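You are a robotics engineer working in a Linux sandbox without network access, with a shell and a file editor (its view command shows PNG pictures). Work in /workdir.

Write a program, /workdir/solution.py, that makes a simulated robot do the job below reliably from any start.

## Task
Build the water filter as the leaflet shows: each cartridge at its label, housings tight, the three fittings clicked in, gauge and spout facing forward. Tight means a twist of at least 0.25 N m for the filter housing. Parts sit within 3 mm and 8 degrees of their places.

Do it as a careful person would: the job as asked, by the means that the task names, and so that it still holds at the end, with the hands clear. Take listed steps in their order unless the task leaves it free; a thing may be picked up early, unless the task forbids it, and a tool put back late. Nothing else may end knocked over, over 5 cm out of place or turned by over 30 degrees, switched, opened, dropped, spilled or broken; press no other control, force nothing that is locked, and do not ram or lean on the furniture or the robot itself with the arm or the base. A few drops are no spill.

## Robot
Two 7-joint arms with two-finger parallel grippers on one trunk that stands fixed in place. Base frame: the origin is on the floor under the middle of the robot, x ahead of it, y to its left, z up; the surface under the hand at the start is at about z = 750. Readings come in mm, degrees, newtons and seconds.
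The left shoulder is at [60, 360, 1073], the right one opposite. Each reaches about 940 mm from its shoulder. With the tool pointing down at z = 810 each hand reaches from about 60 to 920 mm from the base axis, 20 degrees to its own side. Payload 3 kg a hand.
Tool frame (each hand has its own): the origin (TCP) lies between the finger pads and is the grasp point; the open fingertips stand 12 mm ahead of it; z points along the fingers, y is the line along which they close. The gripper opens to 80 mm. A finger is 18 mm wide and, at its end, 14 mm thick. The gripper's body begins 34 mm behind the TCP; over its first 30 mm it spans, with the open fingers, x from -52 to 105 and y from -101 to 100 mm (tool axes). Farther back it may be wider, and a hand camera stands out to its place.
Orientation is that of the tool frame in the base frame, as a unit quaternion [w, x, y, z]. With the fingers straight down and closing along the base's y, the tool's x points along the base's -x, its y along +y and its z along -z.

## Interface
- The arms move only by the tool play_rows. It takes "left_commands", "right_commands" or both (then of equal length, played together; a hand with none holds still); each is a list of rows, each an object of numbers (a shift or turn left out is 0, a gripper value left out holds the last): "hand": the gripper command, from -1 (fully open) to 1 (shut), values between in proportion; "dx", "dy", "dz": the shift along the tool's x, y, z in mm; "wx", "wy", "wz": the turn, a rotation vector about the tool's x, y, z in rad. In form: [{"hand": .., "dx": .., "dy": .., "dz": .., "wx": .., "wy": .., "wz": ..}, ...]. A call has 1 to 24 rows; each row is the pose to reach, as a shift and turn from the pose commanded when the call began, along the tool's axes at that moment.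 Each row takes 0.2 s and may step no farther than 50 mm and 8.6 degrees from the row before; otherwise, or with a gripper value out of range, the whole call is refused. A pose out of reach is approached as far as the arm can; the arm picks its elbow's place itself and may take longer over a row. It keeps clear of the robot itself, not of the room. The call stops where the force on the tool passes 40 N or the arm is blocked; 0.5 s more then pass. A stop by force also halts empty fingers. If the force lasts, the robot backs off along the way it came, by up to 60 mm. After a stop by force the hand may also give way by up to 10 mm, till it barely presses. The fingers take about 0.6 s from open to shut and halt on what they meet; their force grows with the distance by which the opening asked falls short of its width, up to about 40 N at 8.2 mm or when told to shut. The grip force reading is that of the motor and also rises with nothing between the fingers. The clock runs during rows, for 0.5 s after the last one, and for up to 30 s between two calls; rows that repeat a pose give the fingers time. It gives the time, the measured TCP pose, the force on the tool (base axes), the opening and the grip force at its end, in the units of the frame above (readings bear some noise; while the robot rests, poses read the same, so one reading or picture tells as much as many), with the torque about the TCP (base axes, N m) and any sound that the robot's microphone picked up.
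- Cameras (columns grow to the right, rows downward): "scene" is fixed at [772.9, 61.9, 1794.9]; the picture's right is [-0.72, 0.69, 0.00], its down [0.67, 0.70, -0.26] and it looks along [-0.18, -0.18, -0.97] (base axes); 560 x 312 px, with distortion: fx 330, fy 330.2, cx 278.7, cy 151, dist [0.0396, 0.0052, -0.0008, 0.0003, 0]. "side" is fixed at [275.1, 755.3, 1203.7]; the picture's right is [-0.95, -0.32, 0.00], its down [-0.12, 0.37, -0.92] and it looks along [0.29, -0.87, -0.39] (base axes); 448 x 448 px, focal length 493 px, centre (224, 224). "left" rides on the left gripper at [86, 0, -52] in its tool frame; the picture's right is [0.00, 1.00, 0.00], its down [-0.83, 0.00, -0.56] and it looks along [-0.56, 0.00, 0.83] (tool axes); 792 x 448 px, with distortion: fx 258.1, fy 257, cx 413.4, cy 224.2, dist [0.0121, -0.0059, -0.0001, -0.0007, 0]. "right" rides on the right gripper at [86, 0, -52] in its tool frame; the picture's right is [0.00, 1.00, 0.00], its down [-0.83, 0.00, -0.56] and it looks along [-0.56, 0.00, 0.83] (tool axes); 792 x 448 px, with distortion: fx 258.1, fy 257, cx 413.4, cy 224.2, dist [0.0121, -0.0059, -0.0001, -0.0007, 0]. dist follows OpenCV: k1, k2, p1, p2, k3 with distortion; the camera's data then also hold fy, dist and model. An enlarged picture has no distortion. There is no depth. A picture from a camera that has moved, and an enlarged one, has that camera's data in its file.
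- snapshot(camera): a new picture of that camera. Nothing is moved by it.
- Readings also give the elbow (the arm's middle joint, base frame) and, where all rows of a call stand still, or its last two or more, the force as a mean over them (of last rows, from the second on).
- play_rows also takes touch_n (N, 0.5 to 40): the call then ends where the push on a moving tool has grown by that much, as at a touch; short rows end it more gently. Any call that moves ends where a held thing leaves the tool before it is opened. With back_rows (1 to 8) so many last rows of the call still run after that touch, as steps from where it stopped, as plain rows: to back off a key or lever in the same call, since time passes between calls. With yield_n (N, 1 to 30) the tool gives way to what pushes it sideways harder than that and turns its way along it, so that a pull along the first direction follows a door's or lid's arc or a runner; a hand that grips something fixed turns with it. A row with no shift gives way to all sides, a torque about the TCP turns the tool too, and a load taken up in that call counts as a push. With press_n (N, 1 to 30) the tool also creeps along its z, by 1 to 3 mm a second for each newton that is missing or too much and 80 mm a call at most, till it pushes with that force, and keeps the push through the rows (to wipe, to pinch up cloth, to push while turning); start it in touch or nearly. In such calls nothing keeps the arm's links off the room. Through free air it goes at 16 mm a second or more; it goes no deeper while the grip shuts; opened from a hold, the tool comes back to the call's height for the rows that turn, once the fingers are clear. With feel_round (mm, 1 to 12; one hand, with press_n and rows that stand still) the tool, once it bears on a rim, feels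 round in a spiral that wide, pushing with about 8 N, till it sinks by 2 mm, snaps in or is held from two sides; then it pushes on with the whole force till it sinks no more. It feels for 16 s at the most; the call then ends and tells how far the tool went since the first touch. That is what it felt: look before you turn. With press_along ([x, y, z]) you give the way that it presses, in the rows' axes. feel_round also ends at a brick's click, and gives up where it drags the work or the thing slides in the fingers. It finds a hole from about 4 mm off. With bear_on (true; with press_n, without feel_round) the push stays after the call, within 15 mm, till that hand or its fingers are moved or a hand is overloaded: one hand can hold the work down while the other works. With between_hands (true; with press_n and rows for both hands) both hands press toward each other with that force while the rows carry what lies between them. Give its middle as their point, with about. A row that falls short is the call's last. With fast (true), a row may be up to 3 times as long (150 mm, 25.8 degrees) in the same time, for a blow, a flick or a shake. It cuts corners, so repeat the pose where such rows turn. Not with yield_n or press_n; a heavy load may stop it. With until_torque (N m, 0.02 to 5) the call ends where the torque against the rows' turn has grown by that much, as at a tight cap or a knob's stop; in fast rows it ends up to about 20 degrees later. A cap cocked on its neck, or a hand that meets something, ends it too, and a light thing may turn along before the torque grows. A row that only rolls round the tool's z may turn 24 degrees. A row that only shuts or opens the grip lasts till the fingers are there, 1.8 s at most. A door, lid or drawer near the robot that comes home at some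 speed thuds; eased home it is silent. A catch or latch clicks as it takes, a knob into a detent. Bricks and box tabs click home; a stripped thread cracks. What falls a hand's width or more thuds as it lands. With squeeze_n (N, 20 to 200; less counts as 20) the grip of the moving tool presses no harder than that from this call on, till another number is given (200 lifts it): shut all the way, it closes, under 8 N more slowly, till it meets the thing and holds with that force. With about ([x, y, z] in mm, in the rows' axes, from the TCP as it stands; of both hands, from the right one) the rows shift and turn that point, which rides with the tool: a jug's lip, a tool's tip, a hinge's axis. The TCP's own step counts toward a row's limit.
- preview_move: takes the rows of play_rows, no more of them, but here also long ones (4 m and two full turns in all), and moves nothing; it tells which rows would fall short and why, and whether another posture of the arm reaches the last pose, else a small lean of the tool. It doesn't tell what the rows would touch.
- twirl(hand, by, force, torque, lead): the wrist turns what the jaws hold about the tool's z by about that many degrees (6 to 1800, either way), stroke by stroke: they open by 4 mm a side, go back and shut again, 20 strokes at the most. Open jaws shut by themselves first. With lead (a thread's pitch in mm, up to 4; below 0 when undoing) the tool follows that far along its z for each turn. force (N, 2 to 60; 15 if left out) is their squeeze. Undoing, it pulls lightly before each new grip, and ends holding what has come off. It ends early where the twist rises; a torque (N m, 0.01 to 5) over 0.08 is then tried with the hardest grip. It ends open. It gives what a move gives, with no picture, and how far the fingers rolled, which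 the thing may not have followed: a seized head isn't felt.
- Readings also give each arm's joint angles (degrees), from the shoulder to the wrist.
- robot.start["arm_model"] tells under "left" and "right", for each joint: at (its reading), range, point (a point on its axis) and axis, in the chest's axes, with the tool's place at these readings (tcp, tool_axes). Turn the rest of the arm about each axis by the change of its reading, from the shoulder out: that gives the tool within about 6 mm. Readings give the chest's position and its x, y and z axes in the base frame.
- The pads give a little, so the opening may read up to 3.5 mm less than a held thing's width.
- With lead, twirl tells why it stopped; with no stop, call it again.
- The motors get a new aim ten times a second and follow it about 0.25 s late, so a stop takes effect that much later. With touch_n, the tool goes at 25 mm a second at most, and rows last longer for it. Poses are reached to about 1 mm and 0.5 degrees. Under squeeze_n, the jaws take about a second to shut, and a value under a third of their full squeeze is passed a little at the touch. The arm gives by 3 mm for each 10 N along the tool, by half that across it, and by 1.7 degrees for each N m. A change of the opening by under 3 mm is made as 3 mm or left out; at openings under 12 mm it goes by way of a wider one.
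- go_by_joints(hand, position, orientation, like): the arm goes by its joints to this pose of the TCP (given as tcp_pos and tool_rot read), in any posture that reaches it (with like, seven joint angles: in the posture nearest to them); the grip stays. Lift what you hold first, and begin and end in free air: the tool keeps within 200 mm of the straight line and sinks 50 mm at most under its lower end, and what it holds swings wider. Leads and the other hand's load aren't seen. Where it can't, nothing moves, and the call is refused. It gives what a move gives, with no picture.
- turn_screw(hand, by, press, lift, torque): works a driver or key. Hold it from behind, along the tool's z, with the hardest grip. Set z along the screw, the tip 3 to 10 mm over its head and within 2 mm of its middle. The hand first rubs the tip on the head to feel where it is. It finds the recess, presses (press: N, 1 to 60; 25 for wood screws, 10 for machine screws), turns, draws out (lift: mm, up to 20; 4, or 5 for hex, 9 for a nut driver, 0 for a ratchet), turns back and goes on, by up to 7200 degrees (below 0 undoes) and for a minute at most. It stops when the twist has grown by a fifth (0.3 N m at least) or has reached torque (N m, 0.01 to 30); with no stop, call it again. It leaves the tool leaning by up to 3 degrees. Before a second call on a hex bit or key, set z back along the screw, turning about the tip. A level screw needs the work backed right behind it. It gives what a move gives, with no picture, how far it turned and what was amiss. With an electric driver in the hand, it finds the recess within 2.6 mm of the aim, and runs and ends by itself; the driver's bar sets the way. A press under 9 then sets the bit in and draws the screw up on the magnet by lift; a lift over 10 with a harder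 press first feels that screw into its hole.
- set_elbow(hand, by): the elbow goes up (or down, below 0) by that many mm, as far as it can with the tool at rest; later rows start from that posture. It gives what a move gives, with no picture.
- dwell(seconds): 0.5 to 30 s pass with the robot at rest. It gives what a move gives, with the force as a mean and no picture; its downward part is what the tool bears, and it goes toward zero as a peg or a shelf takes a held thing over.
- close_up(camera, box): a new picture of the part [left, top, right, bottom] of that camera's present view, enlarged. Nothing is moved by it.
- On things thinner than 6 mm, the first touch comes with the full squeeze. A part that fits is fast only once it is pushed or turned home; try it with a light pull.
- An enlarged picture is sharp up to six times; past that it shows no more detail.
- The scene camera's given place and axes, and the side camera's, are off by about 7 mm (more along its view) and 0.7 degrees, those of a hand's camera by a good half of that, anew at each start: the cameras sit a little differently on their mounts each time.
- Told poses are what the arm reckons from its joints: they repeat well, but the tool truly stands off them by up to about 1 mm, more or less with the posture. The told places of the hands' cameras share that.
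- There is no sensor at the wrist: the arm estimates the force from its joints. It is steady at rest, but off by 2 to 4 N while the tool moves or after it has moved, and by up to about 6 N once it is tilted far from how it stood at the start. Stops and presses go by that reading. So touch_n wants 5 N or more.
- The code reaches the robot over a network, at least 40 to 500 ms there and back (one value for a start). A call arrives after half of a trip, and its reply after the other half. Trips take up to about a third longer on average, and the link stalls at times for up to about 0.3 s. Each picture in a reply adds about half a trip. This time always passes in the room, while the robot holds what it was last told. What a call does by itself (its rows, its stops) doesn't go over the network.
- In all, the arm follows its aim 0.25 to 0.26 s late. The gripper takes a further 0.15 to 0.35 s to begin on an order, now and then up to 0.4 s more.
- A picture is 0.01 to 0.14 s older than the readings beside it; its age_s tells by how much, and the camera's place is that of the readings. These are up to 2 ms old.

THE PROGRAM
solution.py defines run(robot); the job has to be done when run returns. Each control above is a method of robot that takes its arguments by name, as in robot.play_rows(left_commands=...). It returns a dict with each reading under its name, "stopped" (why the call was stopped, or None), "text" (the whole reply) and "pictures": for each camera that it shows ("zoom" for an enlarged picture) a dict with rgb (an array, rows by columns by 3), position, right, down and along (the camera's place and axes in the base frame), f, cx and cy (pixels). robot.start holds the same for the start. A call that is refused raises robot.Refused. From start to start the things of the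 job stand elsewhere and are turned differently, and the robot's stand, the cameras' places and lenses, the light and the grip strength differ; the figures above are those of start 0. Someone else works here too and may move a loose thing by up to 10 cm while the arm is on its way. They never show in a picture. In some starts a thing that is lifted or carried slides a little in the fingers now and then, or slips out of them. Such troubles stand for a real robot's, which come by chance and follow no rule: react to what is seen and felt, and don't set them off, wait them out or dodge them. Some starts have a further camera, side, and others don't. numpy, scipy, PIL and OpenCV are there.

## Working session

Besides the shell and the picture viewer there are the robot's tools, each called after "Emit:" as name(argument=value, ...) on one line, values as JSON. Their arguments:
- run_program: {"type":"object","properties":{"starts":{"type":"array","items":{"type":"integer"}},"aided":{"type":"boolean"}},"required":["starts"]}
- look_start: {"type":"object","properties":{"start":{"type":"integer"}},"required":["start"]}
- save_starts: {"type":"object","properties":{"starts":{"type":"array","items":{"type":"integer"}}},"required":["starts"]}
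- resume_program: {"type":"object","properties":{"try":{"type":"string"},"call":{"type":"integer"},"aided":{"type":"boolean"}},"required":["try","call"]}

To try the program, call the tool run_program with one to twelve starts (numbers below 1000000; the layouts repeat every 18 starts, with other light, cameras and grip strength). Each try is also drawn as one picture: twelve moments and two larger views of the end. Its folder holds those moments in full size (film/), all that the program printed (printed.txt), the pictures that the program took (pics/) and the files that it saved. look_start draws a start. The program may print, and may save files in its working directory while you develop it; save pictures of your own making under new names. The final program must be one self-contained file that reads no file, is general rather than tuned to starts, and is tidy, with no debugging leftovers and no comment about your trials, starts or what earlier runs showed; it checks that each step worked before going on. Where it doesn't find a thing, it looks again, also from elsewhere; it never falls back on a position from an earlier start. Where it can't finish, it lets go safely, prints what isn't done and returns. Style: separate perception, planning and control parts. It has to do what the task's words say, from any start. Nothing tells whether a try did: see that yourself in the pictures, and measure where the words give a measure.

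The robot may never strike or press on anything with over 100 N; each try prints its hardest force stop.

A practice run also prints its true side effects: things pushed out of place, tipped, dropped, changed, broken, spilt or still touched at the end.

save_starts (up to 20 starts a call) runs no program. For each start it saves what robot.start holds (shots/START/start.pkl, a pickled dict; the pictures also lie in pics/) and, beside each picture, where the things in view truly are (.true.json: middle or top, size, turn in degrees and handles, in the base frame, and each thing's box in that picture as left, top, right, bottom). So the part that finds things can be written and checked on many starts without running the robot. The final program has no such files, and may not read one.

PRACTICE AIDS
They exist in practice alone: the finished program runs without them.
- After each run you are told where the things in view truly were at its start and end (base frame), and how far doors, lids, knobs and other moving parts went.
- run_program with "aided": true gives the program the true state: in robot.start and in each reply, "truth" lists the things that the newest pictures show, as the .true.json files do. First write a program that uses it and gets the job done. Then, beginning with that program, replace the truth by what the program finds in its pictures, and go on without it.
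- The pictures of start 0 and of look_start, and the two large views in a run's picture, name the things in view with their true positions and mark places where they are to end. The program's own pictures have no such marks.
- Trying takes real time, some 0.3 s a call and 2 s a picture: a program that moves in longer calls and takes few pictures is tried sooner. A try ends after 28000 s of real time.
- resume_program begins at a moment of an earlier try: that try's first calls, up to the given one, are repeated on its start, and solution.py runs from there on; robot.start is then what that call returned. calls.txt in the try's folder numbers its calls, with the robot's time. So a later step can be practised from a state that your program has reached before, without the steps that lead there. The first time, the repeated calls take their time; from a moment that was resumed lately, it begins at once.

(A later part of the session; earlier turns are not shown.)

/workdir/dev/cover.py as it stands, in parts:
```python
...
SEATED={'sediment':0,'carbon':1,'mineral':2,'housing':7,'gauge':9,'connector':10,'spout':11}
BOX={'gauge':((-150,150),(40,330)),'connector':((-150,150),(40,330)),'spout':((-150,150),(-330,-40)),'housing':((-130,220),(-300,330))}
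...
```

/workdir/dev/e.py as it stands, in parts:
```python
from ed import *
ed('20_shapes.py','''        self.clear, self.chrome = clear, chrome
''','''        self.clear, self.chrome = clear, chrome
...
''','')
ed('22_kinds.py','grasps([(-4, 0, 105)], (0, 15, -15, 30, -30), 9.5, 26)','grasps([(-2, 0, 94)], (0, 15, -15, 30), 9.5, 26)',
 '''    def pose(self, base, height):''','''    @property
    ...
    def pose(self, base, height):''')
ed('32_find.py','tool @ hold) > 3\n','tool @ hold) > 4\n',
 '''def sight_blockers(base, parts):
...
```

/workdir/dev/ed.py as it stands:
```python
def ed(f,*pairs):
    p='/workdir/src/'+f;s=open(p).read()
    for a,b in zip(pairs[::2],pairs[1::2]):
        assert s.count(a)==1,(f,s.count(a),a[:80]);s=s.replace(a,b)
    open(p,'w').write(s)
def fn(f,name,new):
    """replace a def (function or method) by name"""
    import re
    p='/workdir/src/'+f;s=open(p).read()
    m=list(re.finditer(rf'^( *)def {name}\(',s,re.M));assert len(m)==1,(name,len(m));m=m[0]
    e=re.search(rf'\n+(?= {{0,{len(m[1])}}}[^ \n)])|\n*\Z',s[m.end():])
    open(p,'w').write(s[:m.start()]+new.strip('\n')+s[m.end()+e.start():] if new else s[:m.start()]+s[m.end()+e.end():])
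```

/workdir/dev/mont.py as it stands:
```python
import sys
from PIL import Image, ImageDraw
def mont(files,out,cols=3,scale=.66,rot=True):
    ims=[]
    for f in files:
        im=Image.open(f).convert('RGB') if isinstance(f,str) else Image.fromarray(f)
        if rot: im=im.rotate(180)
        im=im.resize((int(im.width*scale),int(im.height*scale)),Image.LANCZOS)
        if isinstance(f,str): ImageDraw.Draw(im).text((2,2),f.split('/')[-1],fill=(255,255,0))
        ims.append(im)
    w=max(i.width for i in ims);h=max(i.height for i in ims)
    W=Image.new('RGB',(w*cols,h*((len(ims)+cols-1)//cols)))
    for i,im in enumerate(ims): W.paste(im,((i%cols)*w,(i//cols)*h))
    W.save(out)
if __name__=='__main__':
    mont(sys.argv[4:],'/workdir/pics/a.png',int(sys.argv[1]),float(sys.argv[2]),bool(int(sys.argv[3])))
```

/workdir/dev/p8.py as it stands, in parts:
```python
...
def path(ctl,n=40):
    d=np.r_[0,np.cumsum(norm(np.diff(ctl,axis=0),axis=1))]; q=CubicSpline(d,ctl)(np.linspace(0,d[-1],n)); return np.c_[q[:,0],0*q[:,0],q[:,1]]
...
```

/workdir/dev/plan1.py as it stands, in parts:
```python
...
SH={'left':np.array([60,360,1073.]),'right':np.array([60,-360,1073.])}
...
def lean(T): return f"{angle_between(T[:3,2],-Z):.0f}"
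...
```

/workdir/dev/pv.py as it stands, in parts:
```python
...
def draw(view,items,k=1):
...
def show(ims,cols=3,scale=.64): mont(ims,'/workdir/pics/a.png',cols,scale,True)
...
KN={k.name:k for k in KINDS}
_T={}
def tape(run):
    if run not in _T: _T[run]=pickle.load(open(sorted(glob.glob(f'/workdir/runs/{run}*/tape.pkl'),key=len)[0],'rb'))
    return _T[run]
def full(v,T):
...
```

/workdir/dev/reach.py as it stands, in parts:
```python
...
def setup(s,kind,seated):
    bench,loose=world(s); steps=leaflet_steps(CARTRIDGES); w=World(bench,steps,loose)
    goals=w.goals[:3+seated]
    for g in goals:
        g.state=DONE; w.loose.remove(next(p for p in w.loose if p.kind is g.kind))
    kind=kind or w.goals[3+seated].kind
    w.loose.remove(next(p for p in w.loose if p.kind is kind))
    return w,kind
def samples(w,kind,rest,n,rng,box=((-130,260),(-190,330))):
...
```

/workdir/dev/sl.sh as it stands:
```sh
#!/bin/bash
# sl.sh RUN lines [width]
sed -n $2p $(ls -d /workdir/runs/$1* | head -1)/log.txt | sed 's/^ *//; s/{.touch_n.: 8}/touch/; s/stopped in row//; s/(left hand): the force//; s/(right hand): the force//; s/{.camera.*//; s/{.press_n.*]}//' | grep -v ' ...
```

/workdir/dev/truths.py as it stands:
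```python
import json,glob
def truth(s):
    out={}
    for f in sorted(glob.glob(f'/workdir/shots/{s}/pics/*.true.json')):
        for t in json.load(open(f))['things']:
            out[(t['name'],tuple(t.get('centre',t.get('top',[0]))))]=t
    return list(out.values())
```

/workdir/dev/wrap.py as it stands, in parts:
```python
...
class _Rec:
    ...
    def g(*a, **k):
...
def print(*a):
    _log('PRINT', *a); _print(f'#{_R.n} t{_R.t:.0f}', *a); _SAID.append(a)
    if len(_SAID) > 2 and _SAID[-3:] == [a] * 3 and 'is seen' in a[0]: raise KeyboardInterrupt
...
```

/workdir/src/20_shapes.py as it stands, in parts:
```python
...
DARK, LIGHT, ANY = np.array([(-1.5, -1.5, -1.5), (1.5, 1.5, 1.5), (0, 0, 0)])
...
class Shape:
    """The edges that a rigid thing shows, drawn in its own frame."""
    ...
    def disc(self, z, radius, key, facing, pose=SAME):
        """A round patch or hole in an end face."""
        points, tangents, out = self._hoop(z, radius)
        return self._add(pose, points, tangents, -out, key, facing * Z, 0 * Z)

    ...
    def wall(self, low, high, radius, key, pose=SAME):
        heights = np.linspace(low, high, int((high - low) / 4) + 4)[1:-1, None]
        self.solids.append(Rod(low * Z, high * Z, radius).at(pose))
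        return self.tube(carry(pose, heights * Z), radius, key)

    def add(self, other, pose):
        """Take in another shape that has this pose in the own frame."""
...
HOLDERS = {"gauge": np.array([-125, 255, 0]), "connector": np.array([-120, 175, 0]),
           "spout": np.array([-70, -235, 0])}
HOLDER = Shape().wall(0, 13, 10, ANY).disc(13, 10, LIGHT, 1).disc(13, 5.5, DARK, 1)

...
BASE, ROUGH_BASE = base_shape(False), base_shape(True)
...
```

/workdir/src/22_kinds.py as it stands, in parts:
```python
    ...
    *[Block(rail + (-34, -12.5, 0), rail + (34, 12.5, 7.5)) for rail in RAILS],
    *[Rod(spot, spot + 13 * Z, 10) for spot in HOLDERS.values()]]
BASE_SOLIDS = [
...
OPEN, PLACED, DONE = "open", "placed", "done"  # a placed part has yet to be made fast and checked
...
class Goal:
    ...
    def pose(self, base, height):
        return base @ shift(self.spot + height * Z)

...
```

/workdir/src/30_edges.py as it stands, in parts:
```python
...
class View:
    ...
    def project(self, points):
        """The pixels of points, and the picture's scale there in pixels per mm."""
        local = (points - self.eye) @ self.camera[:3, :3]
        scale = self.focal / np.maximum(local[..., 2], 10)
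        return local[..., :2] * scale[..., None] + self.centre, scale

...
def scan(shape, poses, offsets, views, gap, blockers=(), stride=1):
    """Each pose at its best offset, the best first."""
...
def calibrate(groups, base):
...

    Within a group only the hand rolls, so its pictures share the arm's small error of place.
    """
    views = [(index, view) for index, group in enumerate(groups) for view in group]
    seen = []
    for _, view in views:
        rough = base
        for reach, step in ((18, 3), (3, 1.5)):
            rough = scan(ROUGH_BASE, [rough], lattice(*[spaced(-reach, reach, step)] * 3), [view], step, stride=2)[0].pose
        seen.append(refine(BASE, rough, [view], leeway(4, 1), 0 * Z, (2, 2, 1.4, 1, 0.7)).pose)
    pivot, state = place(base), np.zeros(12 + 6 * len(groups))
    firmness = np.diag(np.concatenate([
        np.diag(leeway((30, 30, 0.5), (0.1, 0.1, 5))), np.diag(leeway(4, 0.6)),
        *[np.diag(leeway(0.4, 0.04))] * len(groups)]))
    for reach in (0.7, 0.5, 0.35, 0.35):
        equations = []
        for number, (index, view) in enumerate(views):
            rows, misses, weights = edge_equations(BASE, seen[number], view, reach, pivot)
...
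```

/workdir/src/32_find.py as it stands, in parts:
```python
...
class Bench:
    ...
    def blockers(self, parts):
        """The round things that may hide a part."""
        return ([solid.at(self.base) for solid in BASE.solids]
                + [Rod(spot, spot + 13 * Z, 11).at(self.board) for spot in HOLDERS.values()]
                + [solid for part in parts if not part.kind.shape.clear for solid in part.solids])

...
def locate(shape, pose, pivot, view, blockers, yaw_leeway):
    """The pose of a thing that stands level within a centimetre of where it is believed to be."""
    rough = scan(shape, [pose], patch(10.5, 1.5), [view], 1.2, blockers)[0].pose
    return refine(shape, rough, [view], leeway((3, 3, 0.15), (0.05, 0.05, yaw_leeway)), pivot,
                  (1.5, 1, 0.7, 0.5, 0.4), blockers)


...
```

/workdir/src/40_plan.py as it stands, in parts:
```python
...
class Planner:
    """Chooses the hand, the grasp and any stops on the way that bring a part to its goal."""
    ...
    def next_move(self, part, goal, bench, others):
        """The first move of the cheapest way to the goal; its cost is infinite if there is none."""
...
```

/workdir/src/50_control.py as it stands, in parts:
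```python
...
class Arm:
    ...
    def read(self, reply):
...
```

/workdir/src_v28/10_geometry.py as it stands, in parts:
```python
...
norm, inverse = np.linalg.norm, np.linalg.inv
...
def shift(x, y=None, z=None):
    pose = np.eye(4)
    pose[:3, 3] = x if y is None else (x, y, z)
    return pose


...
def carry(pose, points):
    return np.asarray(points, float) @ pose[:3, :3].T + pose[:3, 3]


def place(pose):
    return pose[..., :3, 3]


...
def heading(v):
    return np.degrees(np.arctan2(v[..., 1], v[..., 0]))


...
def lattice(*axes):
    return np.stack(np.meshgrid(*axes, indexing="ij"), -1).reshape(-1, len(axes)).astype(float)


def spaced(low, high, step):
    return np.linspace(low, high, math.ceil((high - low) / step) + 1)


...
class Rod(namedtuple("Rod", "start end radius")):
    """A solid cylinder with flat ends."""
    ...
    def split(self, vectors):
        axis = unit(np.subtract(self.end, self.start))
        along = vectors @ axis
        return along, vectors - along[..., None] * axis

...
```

```bash
cd /workdir/dev; cat > a.py <<'E'
from pv import *
import pv
LAY=dict(enumerate([(590,-35),(590,-85),(690,-35),(590,65),(740,15),(690,-35),(740,65),(590,15),(690,65),(640,15),(690,-35),(590,15),(690,65),(590,65),(590,15),(590,-35),(590,115),(590,65)]))
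C=[]
for r in sorted(glob.glob('/workdir/runs/028*'))+sorted(glob.glob('/workdir/runs/029*'))+sorted(glob.glob('/workdir/runs/03*')):
    r=os.path.basename(r);s=int(r.split('start')[1]);T=shift(*LAY[s%18],755)
    T0=tape(r);H=carry(T,list(HOLDERS.values()))
    for f in T0['fits']:
        if f['name']=='locate' and len(f['args'][0][4])<12:
            a=full(f['args'],T0);m=full(f['result'],T0);h=H[norm(H-place(a[1]),axis=1).argmin()]
            C.append((a,m,h))
    pv._T.clear()
pickle.dump([(a[1],a[3].tones[0],h) for a,m,h in C[:0]],open('/tmp/h.pkl','wb'))
ims=[]
for a,m,h in C[:12]:
    v=a[3];u=v.project((h+8*Z)[None])[0][0];im=draw(v,[(HOLDER,m.pose)]);ims.append(cv2.warpAffine(im,np.array([[1,0,160-u[0]],[0,1,160-u[1]]]),(320,320)))
show(ims,6,1)
for hh,r,ri in ((13,10,5.5),(12,10,5.5),(11,10,5.5),(12,9.5,5.3),(12,9,5.3),(13,9.5,5.3),(14,10,5.3),(14,9.5,5.3)):
    S=Shape().wall(0,hh,r,ANY).disc(hh,r,LIGHT,1).disc(hh,ri,DARK,1)
    R=[locate(S,a[1],0*Z,a[3],a[4],.1) for a,m,h in C]
    print(hh,r,ri,np.mean([m.score for m in R]).round(2),np.round([norm((place(m.pose)-c[2])[:2]) for m,c in zip(R,C)],1))
E
python a.py
```

```text
13 10 5.5 0.6 [2.  3.8 1.8 1.2 0.5 3.5 1.  1.1 3.5 4.7 3.  1.6 0.3 2.  2.3 4.6 1.9]
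12 10 5.5 0.62 [3.5 5.7 3.3 2.3 1.9 5.4 1.2 2.6 4.8 6.6 4.9 3.4 1.2 2.7 3.6 7.3 3.1]
11 10 5.5 0.63 [ 5.2  7.4  4.9  3.7  3.6  7.3  1.4  4.4  6.4  8.6  7.1  5.4  2.2  3.8  5.1 10.1  4.5]
12 9.5 5.3 0.64 [3.1 5.  2.9 2.1 1.8 4.8 0.9 2.2 4.5 6.2 4.5 3.  0.6 2.1 3.1 7.4 2.6]
12 9 5.3 0.57 [3.  4.5 2.8 2.1 2.1 4.4 0.8 2.4 4.4 6.  4.3 2.9 0.6 2.  2.9 7.5 2.5]
13 9.5 5.3 0.64 [1.3 3.2 1.6 1.1 0.6 3.1 0.9 0.6 2.8 4.1 2.1 1.1 0.5 1.5 1.6 4.9 1.3]
14 10 5.3 0.58 [1.2 2.  0.6 1.3 1.1 1.7 0.9 0.9 2.2 2.7 1.  0.4 1.1 0.9 0.9 2.2 1.1]
14 9.5 5.3 0.62 [1.1 1.4 1.2 1.8 1.7 1.3 1.  1.5 2.3 2.2 0.2 0.9 1.5 1.2 0.3 2.1 1.1]
```

View /workdir/pics/a.png

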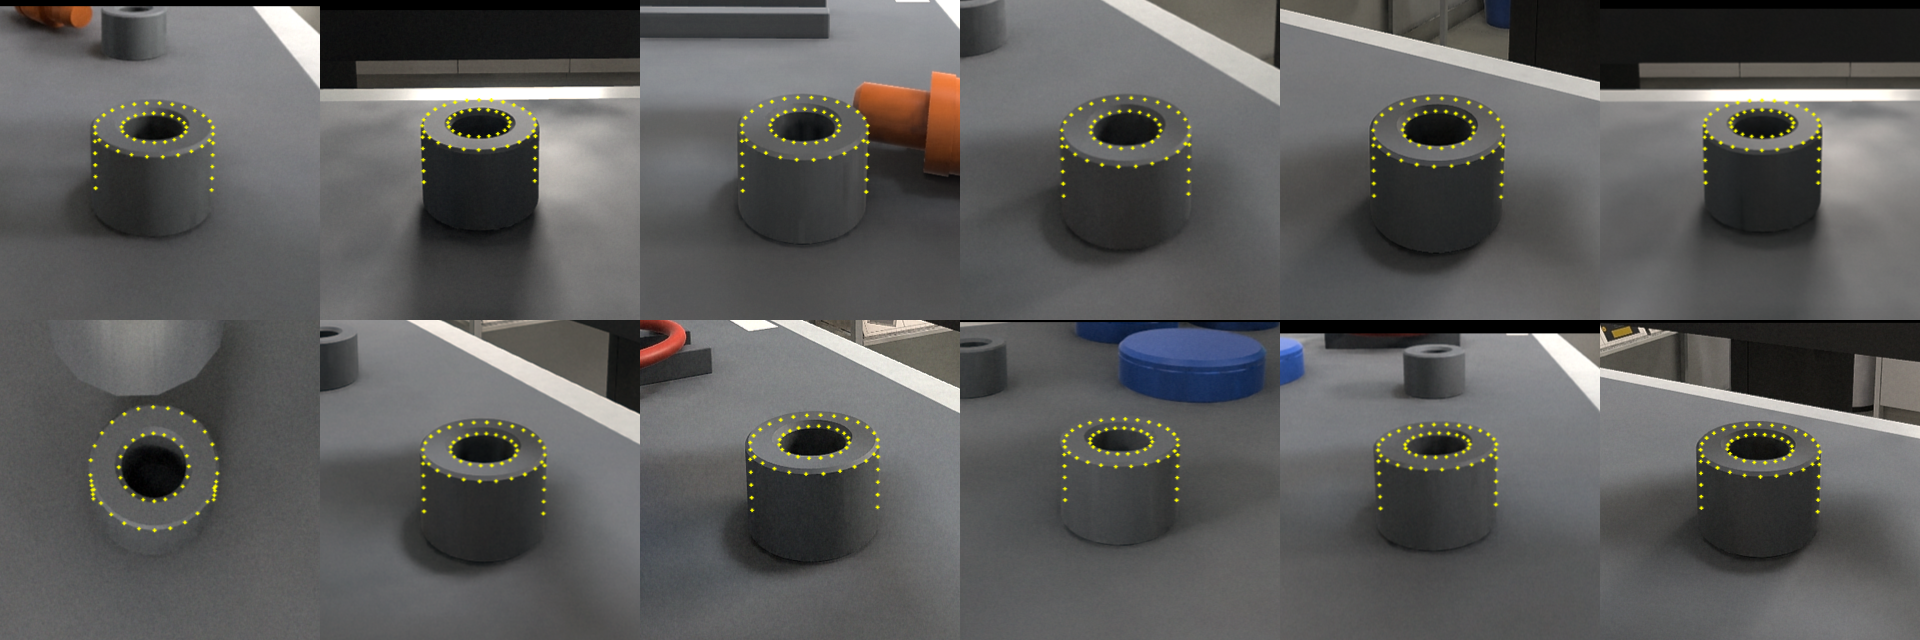

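```bash
cd /workdir/dev; cat > b.py <<'E'
from ed import *
ed('20_shapes.py','HOLDER = Shape().wall(0, 13, 10, ANY).disc(13, 10, LIGHT, 1).disc(13, 5.5, DARK, 1)','HOLDER = Shape().wall(0, 14, 9.8, ANY).disc(14, 9.6, LIGHT, 1).disc(14, 5.3, DARK, 1)')
ed('22_kinds.py','Rod(spot, spot + 13 * Z, 10)','Rod(spot, spot + 14 * Z, 10)')
ed('32_find.py','Rod(spot, spot + 13 * Z, 11)','Rod(spot, spot + 14 * Z, 11)')
E
python b.py; cat cover.py; cat plan1.py | head -40
```

```text
"""cover.py KIND[,KIND] LAYOUTS N : which dropped poses have a grasp"""
from reach import *
SEATED={'sediment':0,'carbon':1,'mineral':2,'housing':7,'gauge':9,'connector':10,'spout':11}
BOX={'gauge':((-150,150),(40,330)),'connector':((-150,150),(40,330)),'spout':((-150,150),(-330,-40)),'housing':((-130,220),(-300,330))}
if __name__=='__main__':
    ims=[];P=Planner(SH)
    for name in sys.argv[1].split(','):
      for s in map(int,sys.argv[2].split(',')):
        w,kind=setup(s,KN[name],SEATED[name]);rng=np.random.default_rng(1);parts=[];t0=time.time()
        for rest in kind.rests[1:]:
            p,rel=samples(w,kind,rest,int(sys.argv[3])//len(kind.rests[1:]),rng,BOX.get(name,((-130,220),(-190,330))));parts+=p
        ok=np.array([P.rate(kind,p.pose,rel)[0].min() for p in parts])
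        print(name,s,'graspable',np.isfinite(ok).mean().round(2),'easy',(ok<8).mean().round(2),round(time.time()-t0),flush=True)
        ims.append(plot(w,parts,[(0,200,0) if c<8 else (220,220,0) if c<99 else (255,40,40) for c in ok]))
    show(ims,2,1)
from pv import *
from truths import truth
SH={'left':np.array([60,360,1073.]),'right':np.array([60,-360,1073.])}
def world(s,flip=0):
    t=truth(s); b=np.mean([x['centre'] for x in t if 'ring' in x['name']],0)+[95,0,0]; b[2]=755
    bench=Bench(shift(b),shift(b+[66,0,26])); parts=[]
    for k in KINDS:
        for x in t:
            if {'cap':'end cap','ring':'sealing ring'}.get(k.name,k.name) in x['name']:
                c=np.array(x['centre'])
                if x['tilt']>45: pose=bench.resting(k,k.rests[1],c,x['yaw']+180*flip)
                elif k is SPOUT: pose=shift(b+HOLDERS['spout']+[0,0,1])
                else: R=turn(Y,x['tilt'] if x['tilt']>3 else 0); pose=shift(c)@R@shift(-k.middle)
                parts.append(Part(k,pose))
    return bench,parts
def lean(T): return f"{angle_between(T[:3,2],-Z):.0f}"
if __name__=='__main__':
  for s in map(int,sys.argv[2:]):
    bench,loose=world(s,int(sys.argv[1])); P=Planner(SH); placed=[]; t0=time.time(); out=[]
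    for step in leaflet_steps(CARTRIDGES):
        step=list(step); n=0
        while step and n<12:
            n+=1
            for g in step:
                ms=[P.next_move(p,g,bench,[o for o in loose+placed if o is not p]) for p in loose if p.kind is g.kind]
                m=min(ms,key=lambda m:m.cost)
                if np.isfinite(m.cost): break
            else: out.append(f'FAIL {g.kind.name} {[place(p.pose)-place(bench.board) for p in loose if p.kind is g.kind]}'); break
            txt=f"{m.part.kind.name[:3]}{m.side[0].upper()}{m.cost:.0f}"+(f"[s{m.grasp.slant} {lean(m.pick)}>{lean(m.drop)}]" if m.grasp.slant or m.cost>5 else '')
            if m.goal: loose.remove(m.part); placed.append(Part(g.kind,g.pose(bench.base,g.home))); step.remove(g)
            else: m.part.pose=m.drop@inverse(m.grasp.pose); txt+=f"@{'up' if m.part.upright else 'ly'}({m.part.middle[0]-bench.board[0,3]:.0f},{m.part.middle[1]-bench.board[1,3]:.0f})"
            out.append(txt)
    print(s,place(bench.board)[:2],*out,f'{time.time()-t0:.0f}s',flush=True)
```

```bash
cd /workdir/dev; cat > chain.py <<'E'
"""chain.py KIND LAYOUTS N"""
from cover import *
from plan1 import lean
name=sys.argv[1]
for s in map(int,sys.argv[2].split(',')):
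    w,kind=setup(s,KN[name],SEATED[name]);rng=np.random.default_rng(s);P=Planner(SH)
    goal=next(g for g in w.goals if g.kind is kind and g.state==OPEN)
    for rest in kind.rests[1:]:
        parts,rel=samples(w,kind,rest,int(sys.argv[3]),rng,BOX.get(name,((-130,220),(-190,330))))
        for p in parts:
            out=[np.round(p.middle-place(w.bench.board))[:2],round(heading(p.pose[:3,2]))]
            for k in range(4):
                m=P.next_move(p,goal,w.bench,w.parts())
                if np.isinf(m.cost): out.append('FAIL');break
                out.append(f"{m.side[0]}{m.cost:.0f} s{m.grasp.slant} w{m.grasp.width} {np.round(place(m.grasp.pose))[[0,2]]} {lean(m.pick)}>{lean(m.drop)}")
                if m.goal: break
                p.pose=m.drop@inverse(m.grasp.pose);out.append('UP' if p.upright else 'ly')
            print(s,*out,flush=True)
E
(python chain.py spout 12,13 4 > /tmp/c1.txt &  python chain.py spout 10,15,4 3 > /tmp/c2.txt; wait); cat /tmp/c1.txt /tmp/c2.txt
```

```text
12 [ -96. -229.] 83 l17 s45 w14.5 [-0. 34.] 46>45 UP l5 s15 w9.5 [-4. 99.] 15>15
12 [  51. -297.] -37 r23 s90 w14.5 [-0. 35.] 0>0 ly r19 s90 w9.8 [-0. 80.] 42>49 UP r2 s0 w9.5 [-4. 99.] 0>0
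12 [ 107. -329.] -165 r24 s90 w14.5 [-0. 35.] 0>0 ly r19 s90 w9.8 [-0. 60.] 42>49 UP r2 s0 w9.5 [-4. 99.] 0>0
12 [-118. -255.] 150 l19 s45 w14.5 [-0. 34.] 46>45 UP l5 s15 w9.5 [-4. 99.] 15>15
12 [ -14. -194.] -26 r17 s90 w9.8 [-32. 113.] 0>0 ly r9 s45 w14.5 [-0. 34.] 46>45
12 [ -90. -291.] -85 r9 s45 w14.5 [-0. 34.] 46>45
12 [ -65. -266.] -19 r10 s45 w14.5 [-0. 34.] 46>45
12 [  56. -151.] 157 FAIL
13 [ -72. -308.] -19 r19 s90 w9.8 [-0. 80.] 42>49 UP r2 s0 w9.5 [-4. 99.] 0>0
13 [ 145. -247.] -67 r31 s90 w9.8 [-34. 113.] 25>25 ly l15 s45 w14.5 [-0. 34.] 46>45 UP l3 s0 w9.5 [-4. 99.] 0>0
13 [-125. -203.] -66 l18 s90 w14.5 [-0. 26.] 0>0 ly l13 s45 w14.5 [-0. 34.] 46>45 UP l3 s0 w9.5 [-4. 99.] 0>0
13 [ -83. -170.] -100 l17 s45 w14.5 [-0. 34.] 46>45 UP l3 s0 w9.5 [-4. 99.] 0>0
13 [  72. -237.] 27 r13 s90 w14.5 [-0. 26.] 0>0 ly r9 s45 w14.5 [-0. 34.] 46>45
13 [  31. -113.] -92 r20 s90 w9.8 [-0. 60.] 42>49 UP r1 s0 w9.5 [-4. 99.] 0>0
13 [ 112. -222.] 96 r18 s90 w9.8 [-58.  90.] 0>0 ly r9 s45 w14.5 [-0. 34.] 46>45
13 [  18. -203.] 1 r13 s90 w14.5 [-0. 35.] 0>0 ly r9 s45 w14.5 [-0. 34.] 46>45
10 [ 137. -270.] -62 r30 s90 w9.8 [-58.  88.] 25>25 ly r16 s45 w14.5 [-0. 34.] 46>45 UP r3 s0 w9.5 [-4. 99.] 0>0
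10 [-105. -181.] 49 r15 s45 w14.5 [-0. 34.] 46>45 UP r3 s0 w9.5 [-4. 99.] 0>0
10 [ 130. -288.] -92 r25 s90 w9.8 [-58.  90.] 0>0 ly r16 s45 w14.5 [-0. 34.] 46>45 UP r3 s0 w9.5 [-4. 99.] 0>0
10 [ 106. -241.] -11 r14 s90 w14.5 [-0. 35.] 0>0 ly r9 s45 w14.5 [-0. 34.] 46>45
10 [   5. -236.] 102 r14 s90 w14.5 [-0. 35.] 0>0 ly r9 s45 w14.5 [-0. 34.] 46>45
10 [  32. -233.] -116 r10 s45 w14.5 [-0. 34.] 46>45
15 [-137. -164.] 53 l18 s45 w14.5 [-0. 34.] 46>45 UP r5 s0 w9.5 [-4. 99.] 0>0
15 [  66. -230.] 165 r22 s90 w14.5 [-0. 26.] 0>0 ly l15 s45 w14.5 [-0. 34.] 46>45 UP r5 s0 w9.5 [-4. 99.] 0>0
15 [ 143. -103.] -56 FAIL
15 [ 123. -194.] -12 r15 s90 w14.5 [-0. 35.] 0>0 ly r9 s45 w14.5 [-0. 34.] 46>45
15 [  26. -258.] -72 r9 s45 w14.5 [-0. 34.] 46>45
15 [ -76. -226.] 62 r13 s45 w14.5 [-0. 34.] 46>45
4 [-126. -154.] 136 r19 s90 w9.8 [-0. 80.] 42>49 UP r2 s0 w9.5 [-4. 99.] 0>0
4 [  91. -279.] -46 r25 s90 w14.5 [-0. 26.] 0>0 ly r19 s90 w9.8 [-0. 80.] 42>49 UP r2 s0 w9.5 [-4. 99.] 0>0
4 [ -97. -153.] -106 r19 s90 w9.8 [-0. 80.] 42>49 UP r2 s0 w9.5 [-4. 99.] 0>0
4 [ 133. -137.] 48 FAIL
4 [ 138. -229.] 81 r29 s90 w9.8 [-58.  88.] 25>25 ly r9 s45 w14.5 [-0. 34.] 46>45
4 [   7. -144.] -22 r14 s90 w14.5 [-0. 26.] 0>0 ly r9 s45 w14.5 [-0. 34.] 46>45
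```

```bash
cd /workdir/dev; python build.py resume=028_start66:524 setbacks=6 tmax=2500
```

```text
resume at 524
```

Emit:
resume_program(try="028_start66", call=524, aided=true)

```text
start 66: the program ran to its end; ended at 1519 s after 181 calls; force stops 0; side effects: none; picture: runs/032_start66/film.png
truly, at the start (base frame, mm): sealing ring middle [595.0, 150.0, 765.0], turned -90.0 degrees; sediment cartridge middle [905.0, 286.0, 788.0], turned 30.0 degrees; end cap middle [732.0, 370.0, 761.0], turned 0.0 degrees; sealing ring middle [595.0, 65.0, 765.0], turned -90.0 degrees; carbon cartridge middle [742.0, 294.0, 793.0], turned 118.0 degrees; end cap middle [645.0, 365.0, 761.0], turned -90.0 degrees; sealing ring middle [595.0, -20.0, 765.0], turned -90.0 degrees; mineral cartridge middle [810.0, 360.0, 793.0], turned -90.0 degrees; end cap middle [645.0, 280.0, 761.0], turned -90.0 degrees; filter housing middle [800.0, -150.0, 802.0], turned -90.0 degrees; filter housing middle [800.0, -235.0, 802.0], turned -90.0 degrees; filter housing middle [709.0, -213.0, 783.0], turned 145.0 degrees; hose connector middle [662.0, 221.0, 763.0], turned -48.0 degrees; pressure gauge middle [565.0, 320.0, 787.0], turned -90.0 degrees; spout middle [592.0, -170.0, 815.0], turned -90.0 degrees; old toothbrush middle [780.0, -410.0, 758.0], turned -86.0 degrees
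truly, at the end (base frame, mm): sealing ring middle [758.0, 151.0, 783.0], turned -87.0 degrees; sediment cartridge middle [757.0, 151.0, 833.0], turned -30.0 degrees; end cap middle [758.0, -18.0, 868.0], turned -80.0 degrees; sealing ring middle [758.0, 66.0, 783.0], turned -80.0 degrees; carbon cartridge middle [757.0, 66.0, 833.0], turned 76.0 degrees; end cap middle [757.0, 152.0, 868.0], turned -120.0 degrees; sealing ring middle [757.0, -19.0, 783.0], turned -58.0 degrees; mineral cartridge middle [757.0, -18.0, 833.0], turned -118.0 degrees; end cap middle [756.0, 67.0, 868.0], turned -79.0 degrees; filter housing middle [757.0, 66.0, 833.0], turned -98.0 degrees; filter housing middle [757.0, 151.0, 833.0], turned -117.0 degrees; filter housing middle [757.0, -19.0, 833.0], turned -73.0 degrees; hose connector middle [723.0, 206.0, 805.0], turned 131.0 degrees; pressure gauge middle [777.0, 206.0, 813.0], turned -90.0 degrees; spout middle [697.0, -74.0, 842.0], turned -89.0 degrees; spray bottle trigger middle [780.0, -558.0, 975.0], turned to -0.0 degrees (shut 0.0, open 20.0)
truly, parts that move: spray bottle trigger turns from 0 (shut) to 20 (open) degrees: -0 at the start, -0 to -0 on the way, -0 at the end; red hot water paddle turns from 0 (shut) to 20 (open) degrees: -0 at the start, -0 to -0 on the way, -0 at the end
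#612 t1300 Setback: a part slipped out of the fingers.
#705 t1518 The water filter is built.
calls 705 pics 32 t 1518 cpu 118
```

```bash
cd /workdir; grep -n "carry_out(Move\|PRINT" runs/032_start66/log.txt | cut -c1-270; grep -n "look_closely(" -A1 runs/032_start66/log.txt | grep "= " | cut -c1-200; n=$(grep -n "carry_out(Move(spout" runs/032_start66/log.txt | head -1 | cut -d: -f1); dev/sl.sh 032_start66 $n,\$ 200 | grep -v close_up | tail -42
```

```text
11:carry_out(Move(gauge[566.5, 319.2, 787.0] z[0.0, 0.0, 1.0] yaw-1 s0.86 left cost3.8 slant15 w16 pick[566.5 319.2 806.0 z[-0.005, -0.259, -0.966] yaw88.9] drop[776.8 207.1 833.2 z[0.0, -0.257, -0.966] yaw89.8] GOAL))
61:carry_out(Move(connector[663.4, 221.3, 763.2] z[0.85, 0.53, -0.03] yaw-148 s0.74 left cost17.7 slant90 w15.8 pick[652.3 214.4 768.5 z[0.0, 0.0, -1.0] yaw-148.0] drop[659.7 329.7 768.5 z[0.0, 0.0, -1.0] yaw-120.0] stop))
98:carry_out(Move(connector[666.3, 341.1, 763.2] z[0.5, 0.87, -0.03] yaw-120 s1.00 left cost9.4 slant45 w15.5 pick[669.9 347.4 770.4 z[-0.364, -0.634, -0.682] yaw-119.8] drop[720.2 212.6 813.1 z[0.353, -0.612, -0.708] yaw119.8] GOAL))
150:carry_out(Move(spout[593.1, -169.4, 815.0] z[0.0, 0.0, 1.0] yaw-0 s0.40 right cost1.5 slant0 w9.5 pick[616.1 -169.4 855.0 z[0.0, -0.0, -1.0] yaw179.9] drop[720.0 -74.8 881.9 z[0.001, 0.001, -1.0] yaw-180.0] GOAL))
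168:PRINT Setback: a part slipped out of the fingers.
213:carry_out(Move(spout[568.8, -190.3, 765.7] z[-0.78, -0.62, -0.08] yaw-51 s0.68 right cost24.1 slant90 w14.5 pick[604.4 -197.3 771.7 z[-0.01, 0.108, -0.994] yaw-141.8] drop[752.1 -201.5 768.5 z[-0.0, -0.0, -1.0] yaw-120.0] stop))
235:carry_out(Move(spout[567.6, -191.1, 761.3] z[-0.81, -0.59, -0.02] yaw-54 s0.68 right cost24.1 slant90 w14.5 pick[602.9 -198.8 768.4 z[0.004, 0.006, -1.0] yaw-143.9] drop[752.1 -201.5 768.5 z[-0.0, -0.0, -1.0] yaw-120.0] stop))
271:carry_out(Move(spout[716.7, -208.4, 761.5] z[-0.5, -0.86, -0.02] yaw-30 s1.00 right cost18.5 slant90 w9.8 pick[729.2 -240.6 771.4 z[0.336, 0.579, -0.743] yaw59.9] drop[626.9 -177.9 836.4 z[-0.377, 0.654, -0.656] yaw-60.0] stop))
313:carry_out(Move(spout[641.7, -154.6, 815.0] z[0.0, 0.0, 1.0] yaw-150 s1.00 right cost1.6 slant0 w9.5 pick[621.8 -166.1 855.0 z[-0.0, -0.0, -1.0] yaw-149.8] drop[720.0 -74.8 881.9 z[0.001, 0.001, -1.0] yaw0.0] GOAL))
365:PRINT The water filter is built.
19-      = gauge[565.7, 319.7, 787.0] z[-0.01, -0.0, 1.0] yaw1 s0.66 | true [565.0, 320.0, 787.0] err [ 0.75 -0.27 -0.02]
69-      = connector[664.0, 221.0, 763.7] z[0.84, 0.54, -0.04] yaw-147 s0.81 | true [662.0, 221.0, 763.0] err [ 1.98 -0.01  0.68]
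106-      = connector[666.1, 341.2, 763.0] z[0.5, 0.86, -0.04] yaw-120 s0.80 | true [665.0, 341.0, 763.0] err [1.06 0.18 0.  ]
158-      = spout[592.4, -168.4, 814.9] z[0.01, -0.01, 1.0] yaw0 s0.68 | true [593.0, -170.0, 815.0] err [-0.6   1.57 -0.08]
221-      = spout[567.6, -191.1, 761.3] z[-0.81, -0.59, -0.02] yaw-54 s0.81 | true [568.0, -193.0, 762.0] err [-0.39  1.93 -0.71]
242-      = spout[567.3, -191.2, 761.4] z[-0.81, -0.59, -0.03] yaw-54 s0.85 | true [568.0, -193.0, 762.0] err [-0.72  1.8  -0.62]
280-      = spout[717.7, -207.3, 761.6] z[-0.48, -0.88, -0.02] yaw-29 s0.75 | true [717.0, -210.0, 762.0] err [ 0.74  2.69 -0.45]
321-      = spout[642.5, -156.1, 814.9] z[-0.0, -0.01, 1.0] yaw-152 s0.61 | true [644.0, -157.0, 816.0] err [-1.45  0.86 -1.07]
carry_out(Move(spout[641.7, -154.6, 815.0] z[0.0, 0.0, 1.0] yaw-150 s1.00 right cost1.6 slant0 w9.5 pick[621.8 -166.1 855.0 z[-0.0, -0.0, -1.0] yaw-149.8] drop[720.0 -74.8 881.9 z[0.001, 0.001, -1.0] 
#676 t1464 r 22r dx-129.90 dy-2.82 dz30.77 wx0.67 wy0.66 wz1.46  -> [587.9, -105.2, 934.6] F[-0.9, -0.1, 2.6] T[0.14, 0.02, 0.0] w19.8 
#677 t1466 r 1r hand0.35  -> [587.8, -105.2, 934.5] F[-0.8, -0.4, 2.3] T[0.17, 0.03, 0.01] w25.8 
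#679 t1468 r 2r dx0.07 dy-69.87 dz-0.13  -> [622.3, -165.2, 934.8] F[-2.7, 2.0, 1.6] T[-0.28, -0.27, -0.11] w25.8 
= spout[642.5, -156.1, 814.9] z[-0.0, -0.01, 1.0] yaw-152 s0.61 | true [644.0, -157.0, 816.0] err [-1.45  0.86 -1.07]
= [622.2 -167.2 854.8 z[0.003, 0.005, -1.0] yaw-151.8]
#681 t1470 r 1r dx0.44 dy-1.39 dz0.40 wy-0.01 wz0.03  -> [622.9, -167.0, 934.6] F[-2.3, 0.6, 2.3] T[-0.04, 0.0, -0.1] w25.8 
#682 t1475 r 20r dx0.32 dy-0.04 dz80.06 touch -> [622.5, -167.4, 854.1] F[-2.1, -0.4, 1.7] T[0.04, -0.03, 0.05] w25.8 
#683 t1477 r 1r hand1.00  -> [622.6, -167.5, 854.0] F[-1.0, -2.1, 2.6] T[0.1, 0.12, 0.06] w9.3 
#684 t1479 r 5r dx0.25 dy-0.21 dz-15.88 wy0.00 touch -> [622.7, -167.4, 869.6] F[-1.2, 2.0, 0.6] T[-0.09, 0.0, 0.02] w9.3 
set_down(right, [724.1 -74.7 782.9 z[-0.001, -0.001, 1.0] yaw0.0], Goal(spout y-140 open 0))
#685 t1484 r 23r dx-104.07 dy45.16 dz-42.50 wx0.01 wy0.01 wz-2.52  -> [692.9, -79.3, 912.4] F[-2.5, 0.3, 2.0] T[0.02, -0.1, 0.0] w9.3 
#686 t1486 r 2r dx2.89 dy-5.09 dz-0.05 wz-0.13  -> [696.4, -73.3, 912.4] F[-1.7, 0.4, 2.2] T[-0.02, 0.0, 0.12] w9.3 
look_at_held(spout, [2.8 0.0 98.8 z[0.006, 0.003, -1.0] yaw0.1], [622.2 -167.2 854.8 z[0.003, 0.005, -1.0] yaw-151.8])
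= [2.8 0.0 98.8 z[0.006, 0.003, -1.0] yaw0.1] s0.51
= [756.5 66.9 781.3 z[-0.001, -0.003, 1.0] yaw-0.1] s0.72
= [722.1 -73.3 782.9 z[-0.001, -0.003, 1.0] yaw-0.1]
#689 t1489 r 2r dx23.00 dy-1.05 dz0.50  -> [719.1, -72.9, 912.1] F[-1.1, 0.3, 3.1] T[-0.19, 0.24, 0.1] w9.3 
#690 t1491 r 11r dx-0.20 dy-0.08 dz37.10 touch -> [719.6, -73.1, 891.2] F[-3.3, 1.0, 4.4] T[-0.06, -0.12, 0.04] w9.3 STOP  7 
#691 t1493 r 7r dx-0.36 dy-0.38 dz16.09 touch -> [719.6, -72.1, 890.8] F[-1.9, 0.7, 2.2] T[0.02, 0.11, 0.04] w9.3 STOP  3 
feel_round()
#692 t1496 r 4r   -> [719.8, -74.8, 881.5] F[-2.4, 2.9, 4.3] T[-0.31, 0.0, 0.15] w9.3 STOP  4 (right hand): it sank a
#693 t1498 r 4r dx-0.03 dy0.10 dz6.40 touch -> [720.0, -74.6, 881.5] F[-2.0, 1.8, 2.6] T[-0.26, 0.05, 0.15] w9.3 STOP  4 
face_forward(right, [722.1 -73.3 782.9 z[-0.001, -0.003, 1.0] yaw-0.1])
look_at_facing(spout, [722.1 -73.3 783.3 z[-0.001, -0.003, 1.0] yaw-0.1])
= [722.2 -73.7 782.1 z[0.001, -0.011, 1.0] yaw0.1] s0.58
push_down()
#695 t1500 r 2r dx-0.01 dy0.03 dz2.00  -> [720.1, -74.5, 881.4] F[-3.0, 1.6, 5.9] T[-0.3, 0.06, 0.13] w9.3 
#696 t1501 r 2r dx-0.01 dy0.03 dz2.00  -> [720.0, -74.0, 881.2] F[-3.6, 1.2, 9.3] T[-0.35, 0.16, 0.14] w9.3 
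#697 t1503 r 2r dx-0.01 dy0.03 dz2.00  -> [720.2, -74.2, 881.1] F[-4.0, 1.9, 12.5] T[-0.3, 0.21, 0.14] w9.3 
#698 t1504 r 2r dx-0.01 dy0.03 dz2.00  -> [720.5, -73.6, 881.0] F[-3.9, 0.3, 15.9] T[-0.13, 0.05, 0.0] w9.3 
#699 t1505 r 2r dx-0.01 dy0.03 dz2.00  -> [720.2, -73.4, 879.9] F[-5.5, 1.0, 18.0] T[-0.21, -0.01, 0.06] w9.3  heard: snap
#700 t1506 r 1r dx0.03 dy-0.12 dz-8.65  -> [720.2, -73.4, 879.9] F[-2.9, 2.5, 3.1] T[-0.21, -0.32, 0.08] w9.3 
let_go(right, Goal(spout y-140 open 0))
#701 t1508 r 1r hand0.35  -> [720.1, -74.4, 879.8] F[-4.0, 1.2, 0.8] T[-0.08, -0.13, 0.03] w26.4 
#702 t1510 r 3r dx-0.11 dy0.45 dz-34.52  -> [719.4, -75.6, 914.6] F[-1.7, -0.5, 1.2] T[0.11, 0.0, 0.0] w26.4 
make_safe()
#703 t1511 r 2r dx-0.17 dy0.19 dz-29.76  -> [719.3, -75.8, 943.6] F[-1.4, 0.3, 0.3] T[0.01, 0.14, 0.06] w26.4 
#704 t1517 r 23r dx-265.92 dy276.98 dz-129.35 wx-0.01 wy0.01 wz2.89  -> [453.1, -355.4, 1068.2] F[-1.0, 1.7, 2.4] T[-0.17, 0.07, 0.0] w26.4 
#705 t1518 r 3r dx28.16 dy-17.80 dz-11.05 wz0.25  -> [429.9, -379.5, 1079.2] F[-2.8, 1.1, 1.9] T[-0.12, 0.07, 0.1] w26.4 
make_safe()
PRINT The water filter is built.
```

```bash
cd /workdir; python dev/build.py final out=/tmp/final.py; awk 'length>120{print FILENAME": "FNR": "length}' src/*.py; python -m pyflakes /tmp/final.py 2>&1 | head; python - <<'E'
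import ast,re
s=open('/tmp/final.py').read();t=ast.parse(s)
names=set()
for n in ast.walk(t):
    if isinstance(n,(ast.FunctionDef,ast.ClassDef)): names.add(n.name)
for n in t.body:
    if isinstance(n,ast.Assign):
        for x in ast.walk(n):
            if isinstance(x,ast.Name) and isinstance(x.ctx,ast.Store): names.add(x.id)
    if isinstance(n,(ast.Import,ast.ImportFrom)):
        for a in n.names: names.add(a.asname or a.name)
print([n for n in names if len(re.findall(rf'\b{n}\b',s))<2])
E
cat src/10_geometry.py
```

```text
src/30_edges.py: 175: 122
python3.13: No module named pyflakes
['run']
"""Build the water filter of the leaflet with the two-armed robot.

Lengths are mm and angles degrees; a pose is a 4 x 4 matrix.  The file has six parts:
geometry, the kit (shapes and grasps), perception, planning, control and the job.
"""
import contextlib
import functools
import itertools
import math
import re
from collections import Counter, namedtuple
from dataclasses import dataclass, field

import cv2
import numpy as np
from scipy.interpolate import CubicSpline
from scipy.spatial.transform import Rotation

cv2.setNumThreads(1)

# ======================================================================================
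# Geometry
# ======================================================================================

X, Y, Z = np.eye(3)
SAME = np.eye(4)
norm, inverse = np.linalg.norm, np.linalg.inv


def unit(v):
    return v / np.maximum(norm(v, axis=-1, keepdims=True), 1e-9)


def shift(x, y=None, z=None):
    pose = np.eye(4)
    pose[:3, 3] = x if y is None else (x, y, z)
    return pose


def turn(axis, degrees):
    pose = np.eye(4)
    pose[:3, :3] = cv2.Rodrigues(np.asarray(axis, float) * math.radians(degrees))[0]
    return pose


def around(point, rotation):
    return shift(point) @ rotation @ shift(-np.asarray(point, float))


def carry(pose, points):
    return np.asarray(points, float) @ pose[:3, :3].T + pose[:3, 3]


def place(pose):
    return pose[..., :3, 3]


def rotation_vector(pose):
    return Rotation.from_matrix(pose[:3, :3]).as_rotvec()


def twist(step, pivot):
    """The motion made of a shift step[:3] and a turn step[3:] (rad) about pivot."""
    return shift(step[:3]) @ around(pivot, turn(step[3:], math.degrees(1)))


def untwist(motion, pivot):
    return np.r_[carry(motion, pivot) - pivot, rotation_vector(motion)]


def dot(a, b):
    return (a * b).sum(-1)


def angle_between(a, b):
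    return np.degrees(np.arccos(np.clip(dot(unit(a), unit(b)), -1, 1)))


def tilt(a, b):
    """The shortest turn from one direction to another."""
    return turn(unit(np.cross(a, b)), angle_between(a, b))


def gap(a, b):
    """The mm and the degrees between two poses."""
    return norm(place(a) - place(b)), math.degrees(norm(rotation_vector(inverse(a) @ b)))


def heading(v):
    return np.degrees(np.arctan2(v[..., 1], v[..., 0]))


def at_height(pose, height):
    return shift(0, 0, height - pose[2, 3]) @ pose


def level(pose):
    return shift(place(pose)) @ turn(Z, heading(pose[:3, 0]))


def wrapped(degrees, middle=0):
    return (degrees - middle + 180) % 360 - 180 + middle


def circle(count):
    a = np.arange(count) * 2 * math.pi / count
    return np.c_[np.cos(a), np.sin(a), 0 * a]


def lattice(*axes):
    return np.stack(np.meshgrid(*axes, indexing="ij"), -1).reshape(-1, len(axes)).astype(float)


def spaced(low, high, step):
    return np.linspace(low, high, math.ceil((high - low) / step) + 1)


def patch(half, step):
    """Level offsets that cover a square."""
    ticks = np.arange(-round(half / step), round(half / step) + 1) * step
    return lattice(ticks, ticks, [0])


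class Rod(namedtuple("Rod", "start end radius")):
    """A solid cylinder with flat ends."""

    def at(self, pose):
        return Rod(carry(pose, self.start), carry(pose, self.end), self.radius)

    def split(self, vectors):
        axis = unit(np.subtract(self.end, self.start))
        along = vectors @ axis
        return along, vectors - along[..., None] * axis

    def distance(self, points):
        along, across = self.split(points - self.start)
        half = math.dist(self.start, self.end) / 2
        a, b = np.abs(along - half) - half, norm(across, axis=-1) - self.radius
        return np.hypot(np.maximum(a, 0), np.maximum(b, 0)) + np.minimum(np.maximum(a, b), 0)

    def skin(self, step):
        length = math.dist(self.start, self.end)
        hoop = circle(math.ceil(2 * math.pi * self.radius / step))
        wall = [self.radius * hoop + z * Z for z in spaced(0, length, step)]
        ends = [radius * hoop + z * Z for radius in spaced(0, self.radius, step)[:-1] for z in (0, length)]
        return carry(shift(self.start) @ tilt(Z + 1e-6 * X, self.end - self.start), np.vstack(wall + ends))

    def hides(self, points, eye, skin=0.7):
        pz, pr = self.split(points - self.start)
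        dz, dr = self.split(eye - points)
        a, b = (dr * dr).sum(1) + 1e-9, (pr * dr).sum(1)
        square = b * b - a * ((pr * pr).sum(1) - (self.radius - skin) ** 2)
        root = np.sqrt(np.maximum(square, 0))
        dz = np.where(np.abs(dz) < 1e-9, 1e-9, dz)
        near, far = (skin - pz) / dz, (math.dist(self.start, self.end) - skin - pz) / dz
        first = np.maximum(np.maximum((-b - root) / a, np.minimum(near, far)), 0)
        last = np.minimum(np.minimum((-b + root) / a, np.maximum(near, far)), 1)
        return last > first


class Block(namedtuple("Block", "low high pose", defaults=[SAME])):
    """A solid box between two corners, given in the frame pose."""

    def at(self, pose):
        return Block(self.low, self.high, pose @ self.pose)

    def skin(self, step):
        ticks = [spaced(low, high, step) for low, high in zip(self.low, self.high)]
        faces = [lattice(*ticks[:k], ticks[k][[0, -1]], *ticks[k + 1:]) for k in range(3)]
        return carry(self.pose, np.vstack(faces))


DOWN = turn(Y, 180)  # the tool pointing down, its camera toward the robot
```

```bash
cd /workdir/dev; cat > b.py <<'E'
from ed import *
ed('30_edges.py','''            rough = scan(ROUGH_BASE, [rough], lattice(*[spaced(-reach, reach, step)] * 3), [view], step, stride=2)[0].pose
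''','''            offsets = lattice(*[spaced(-reach, reach, step)] * 3)
            rough = scan(ROUGH_BASE, [rough], offsets, [view], step, stride=2)[0].pose
''')
E
python b.py; cp -r ../src ../src_v33; python build.py setbacks=8 tmax=3000
```

```text
(no output)
```

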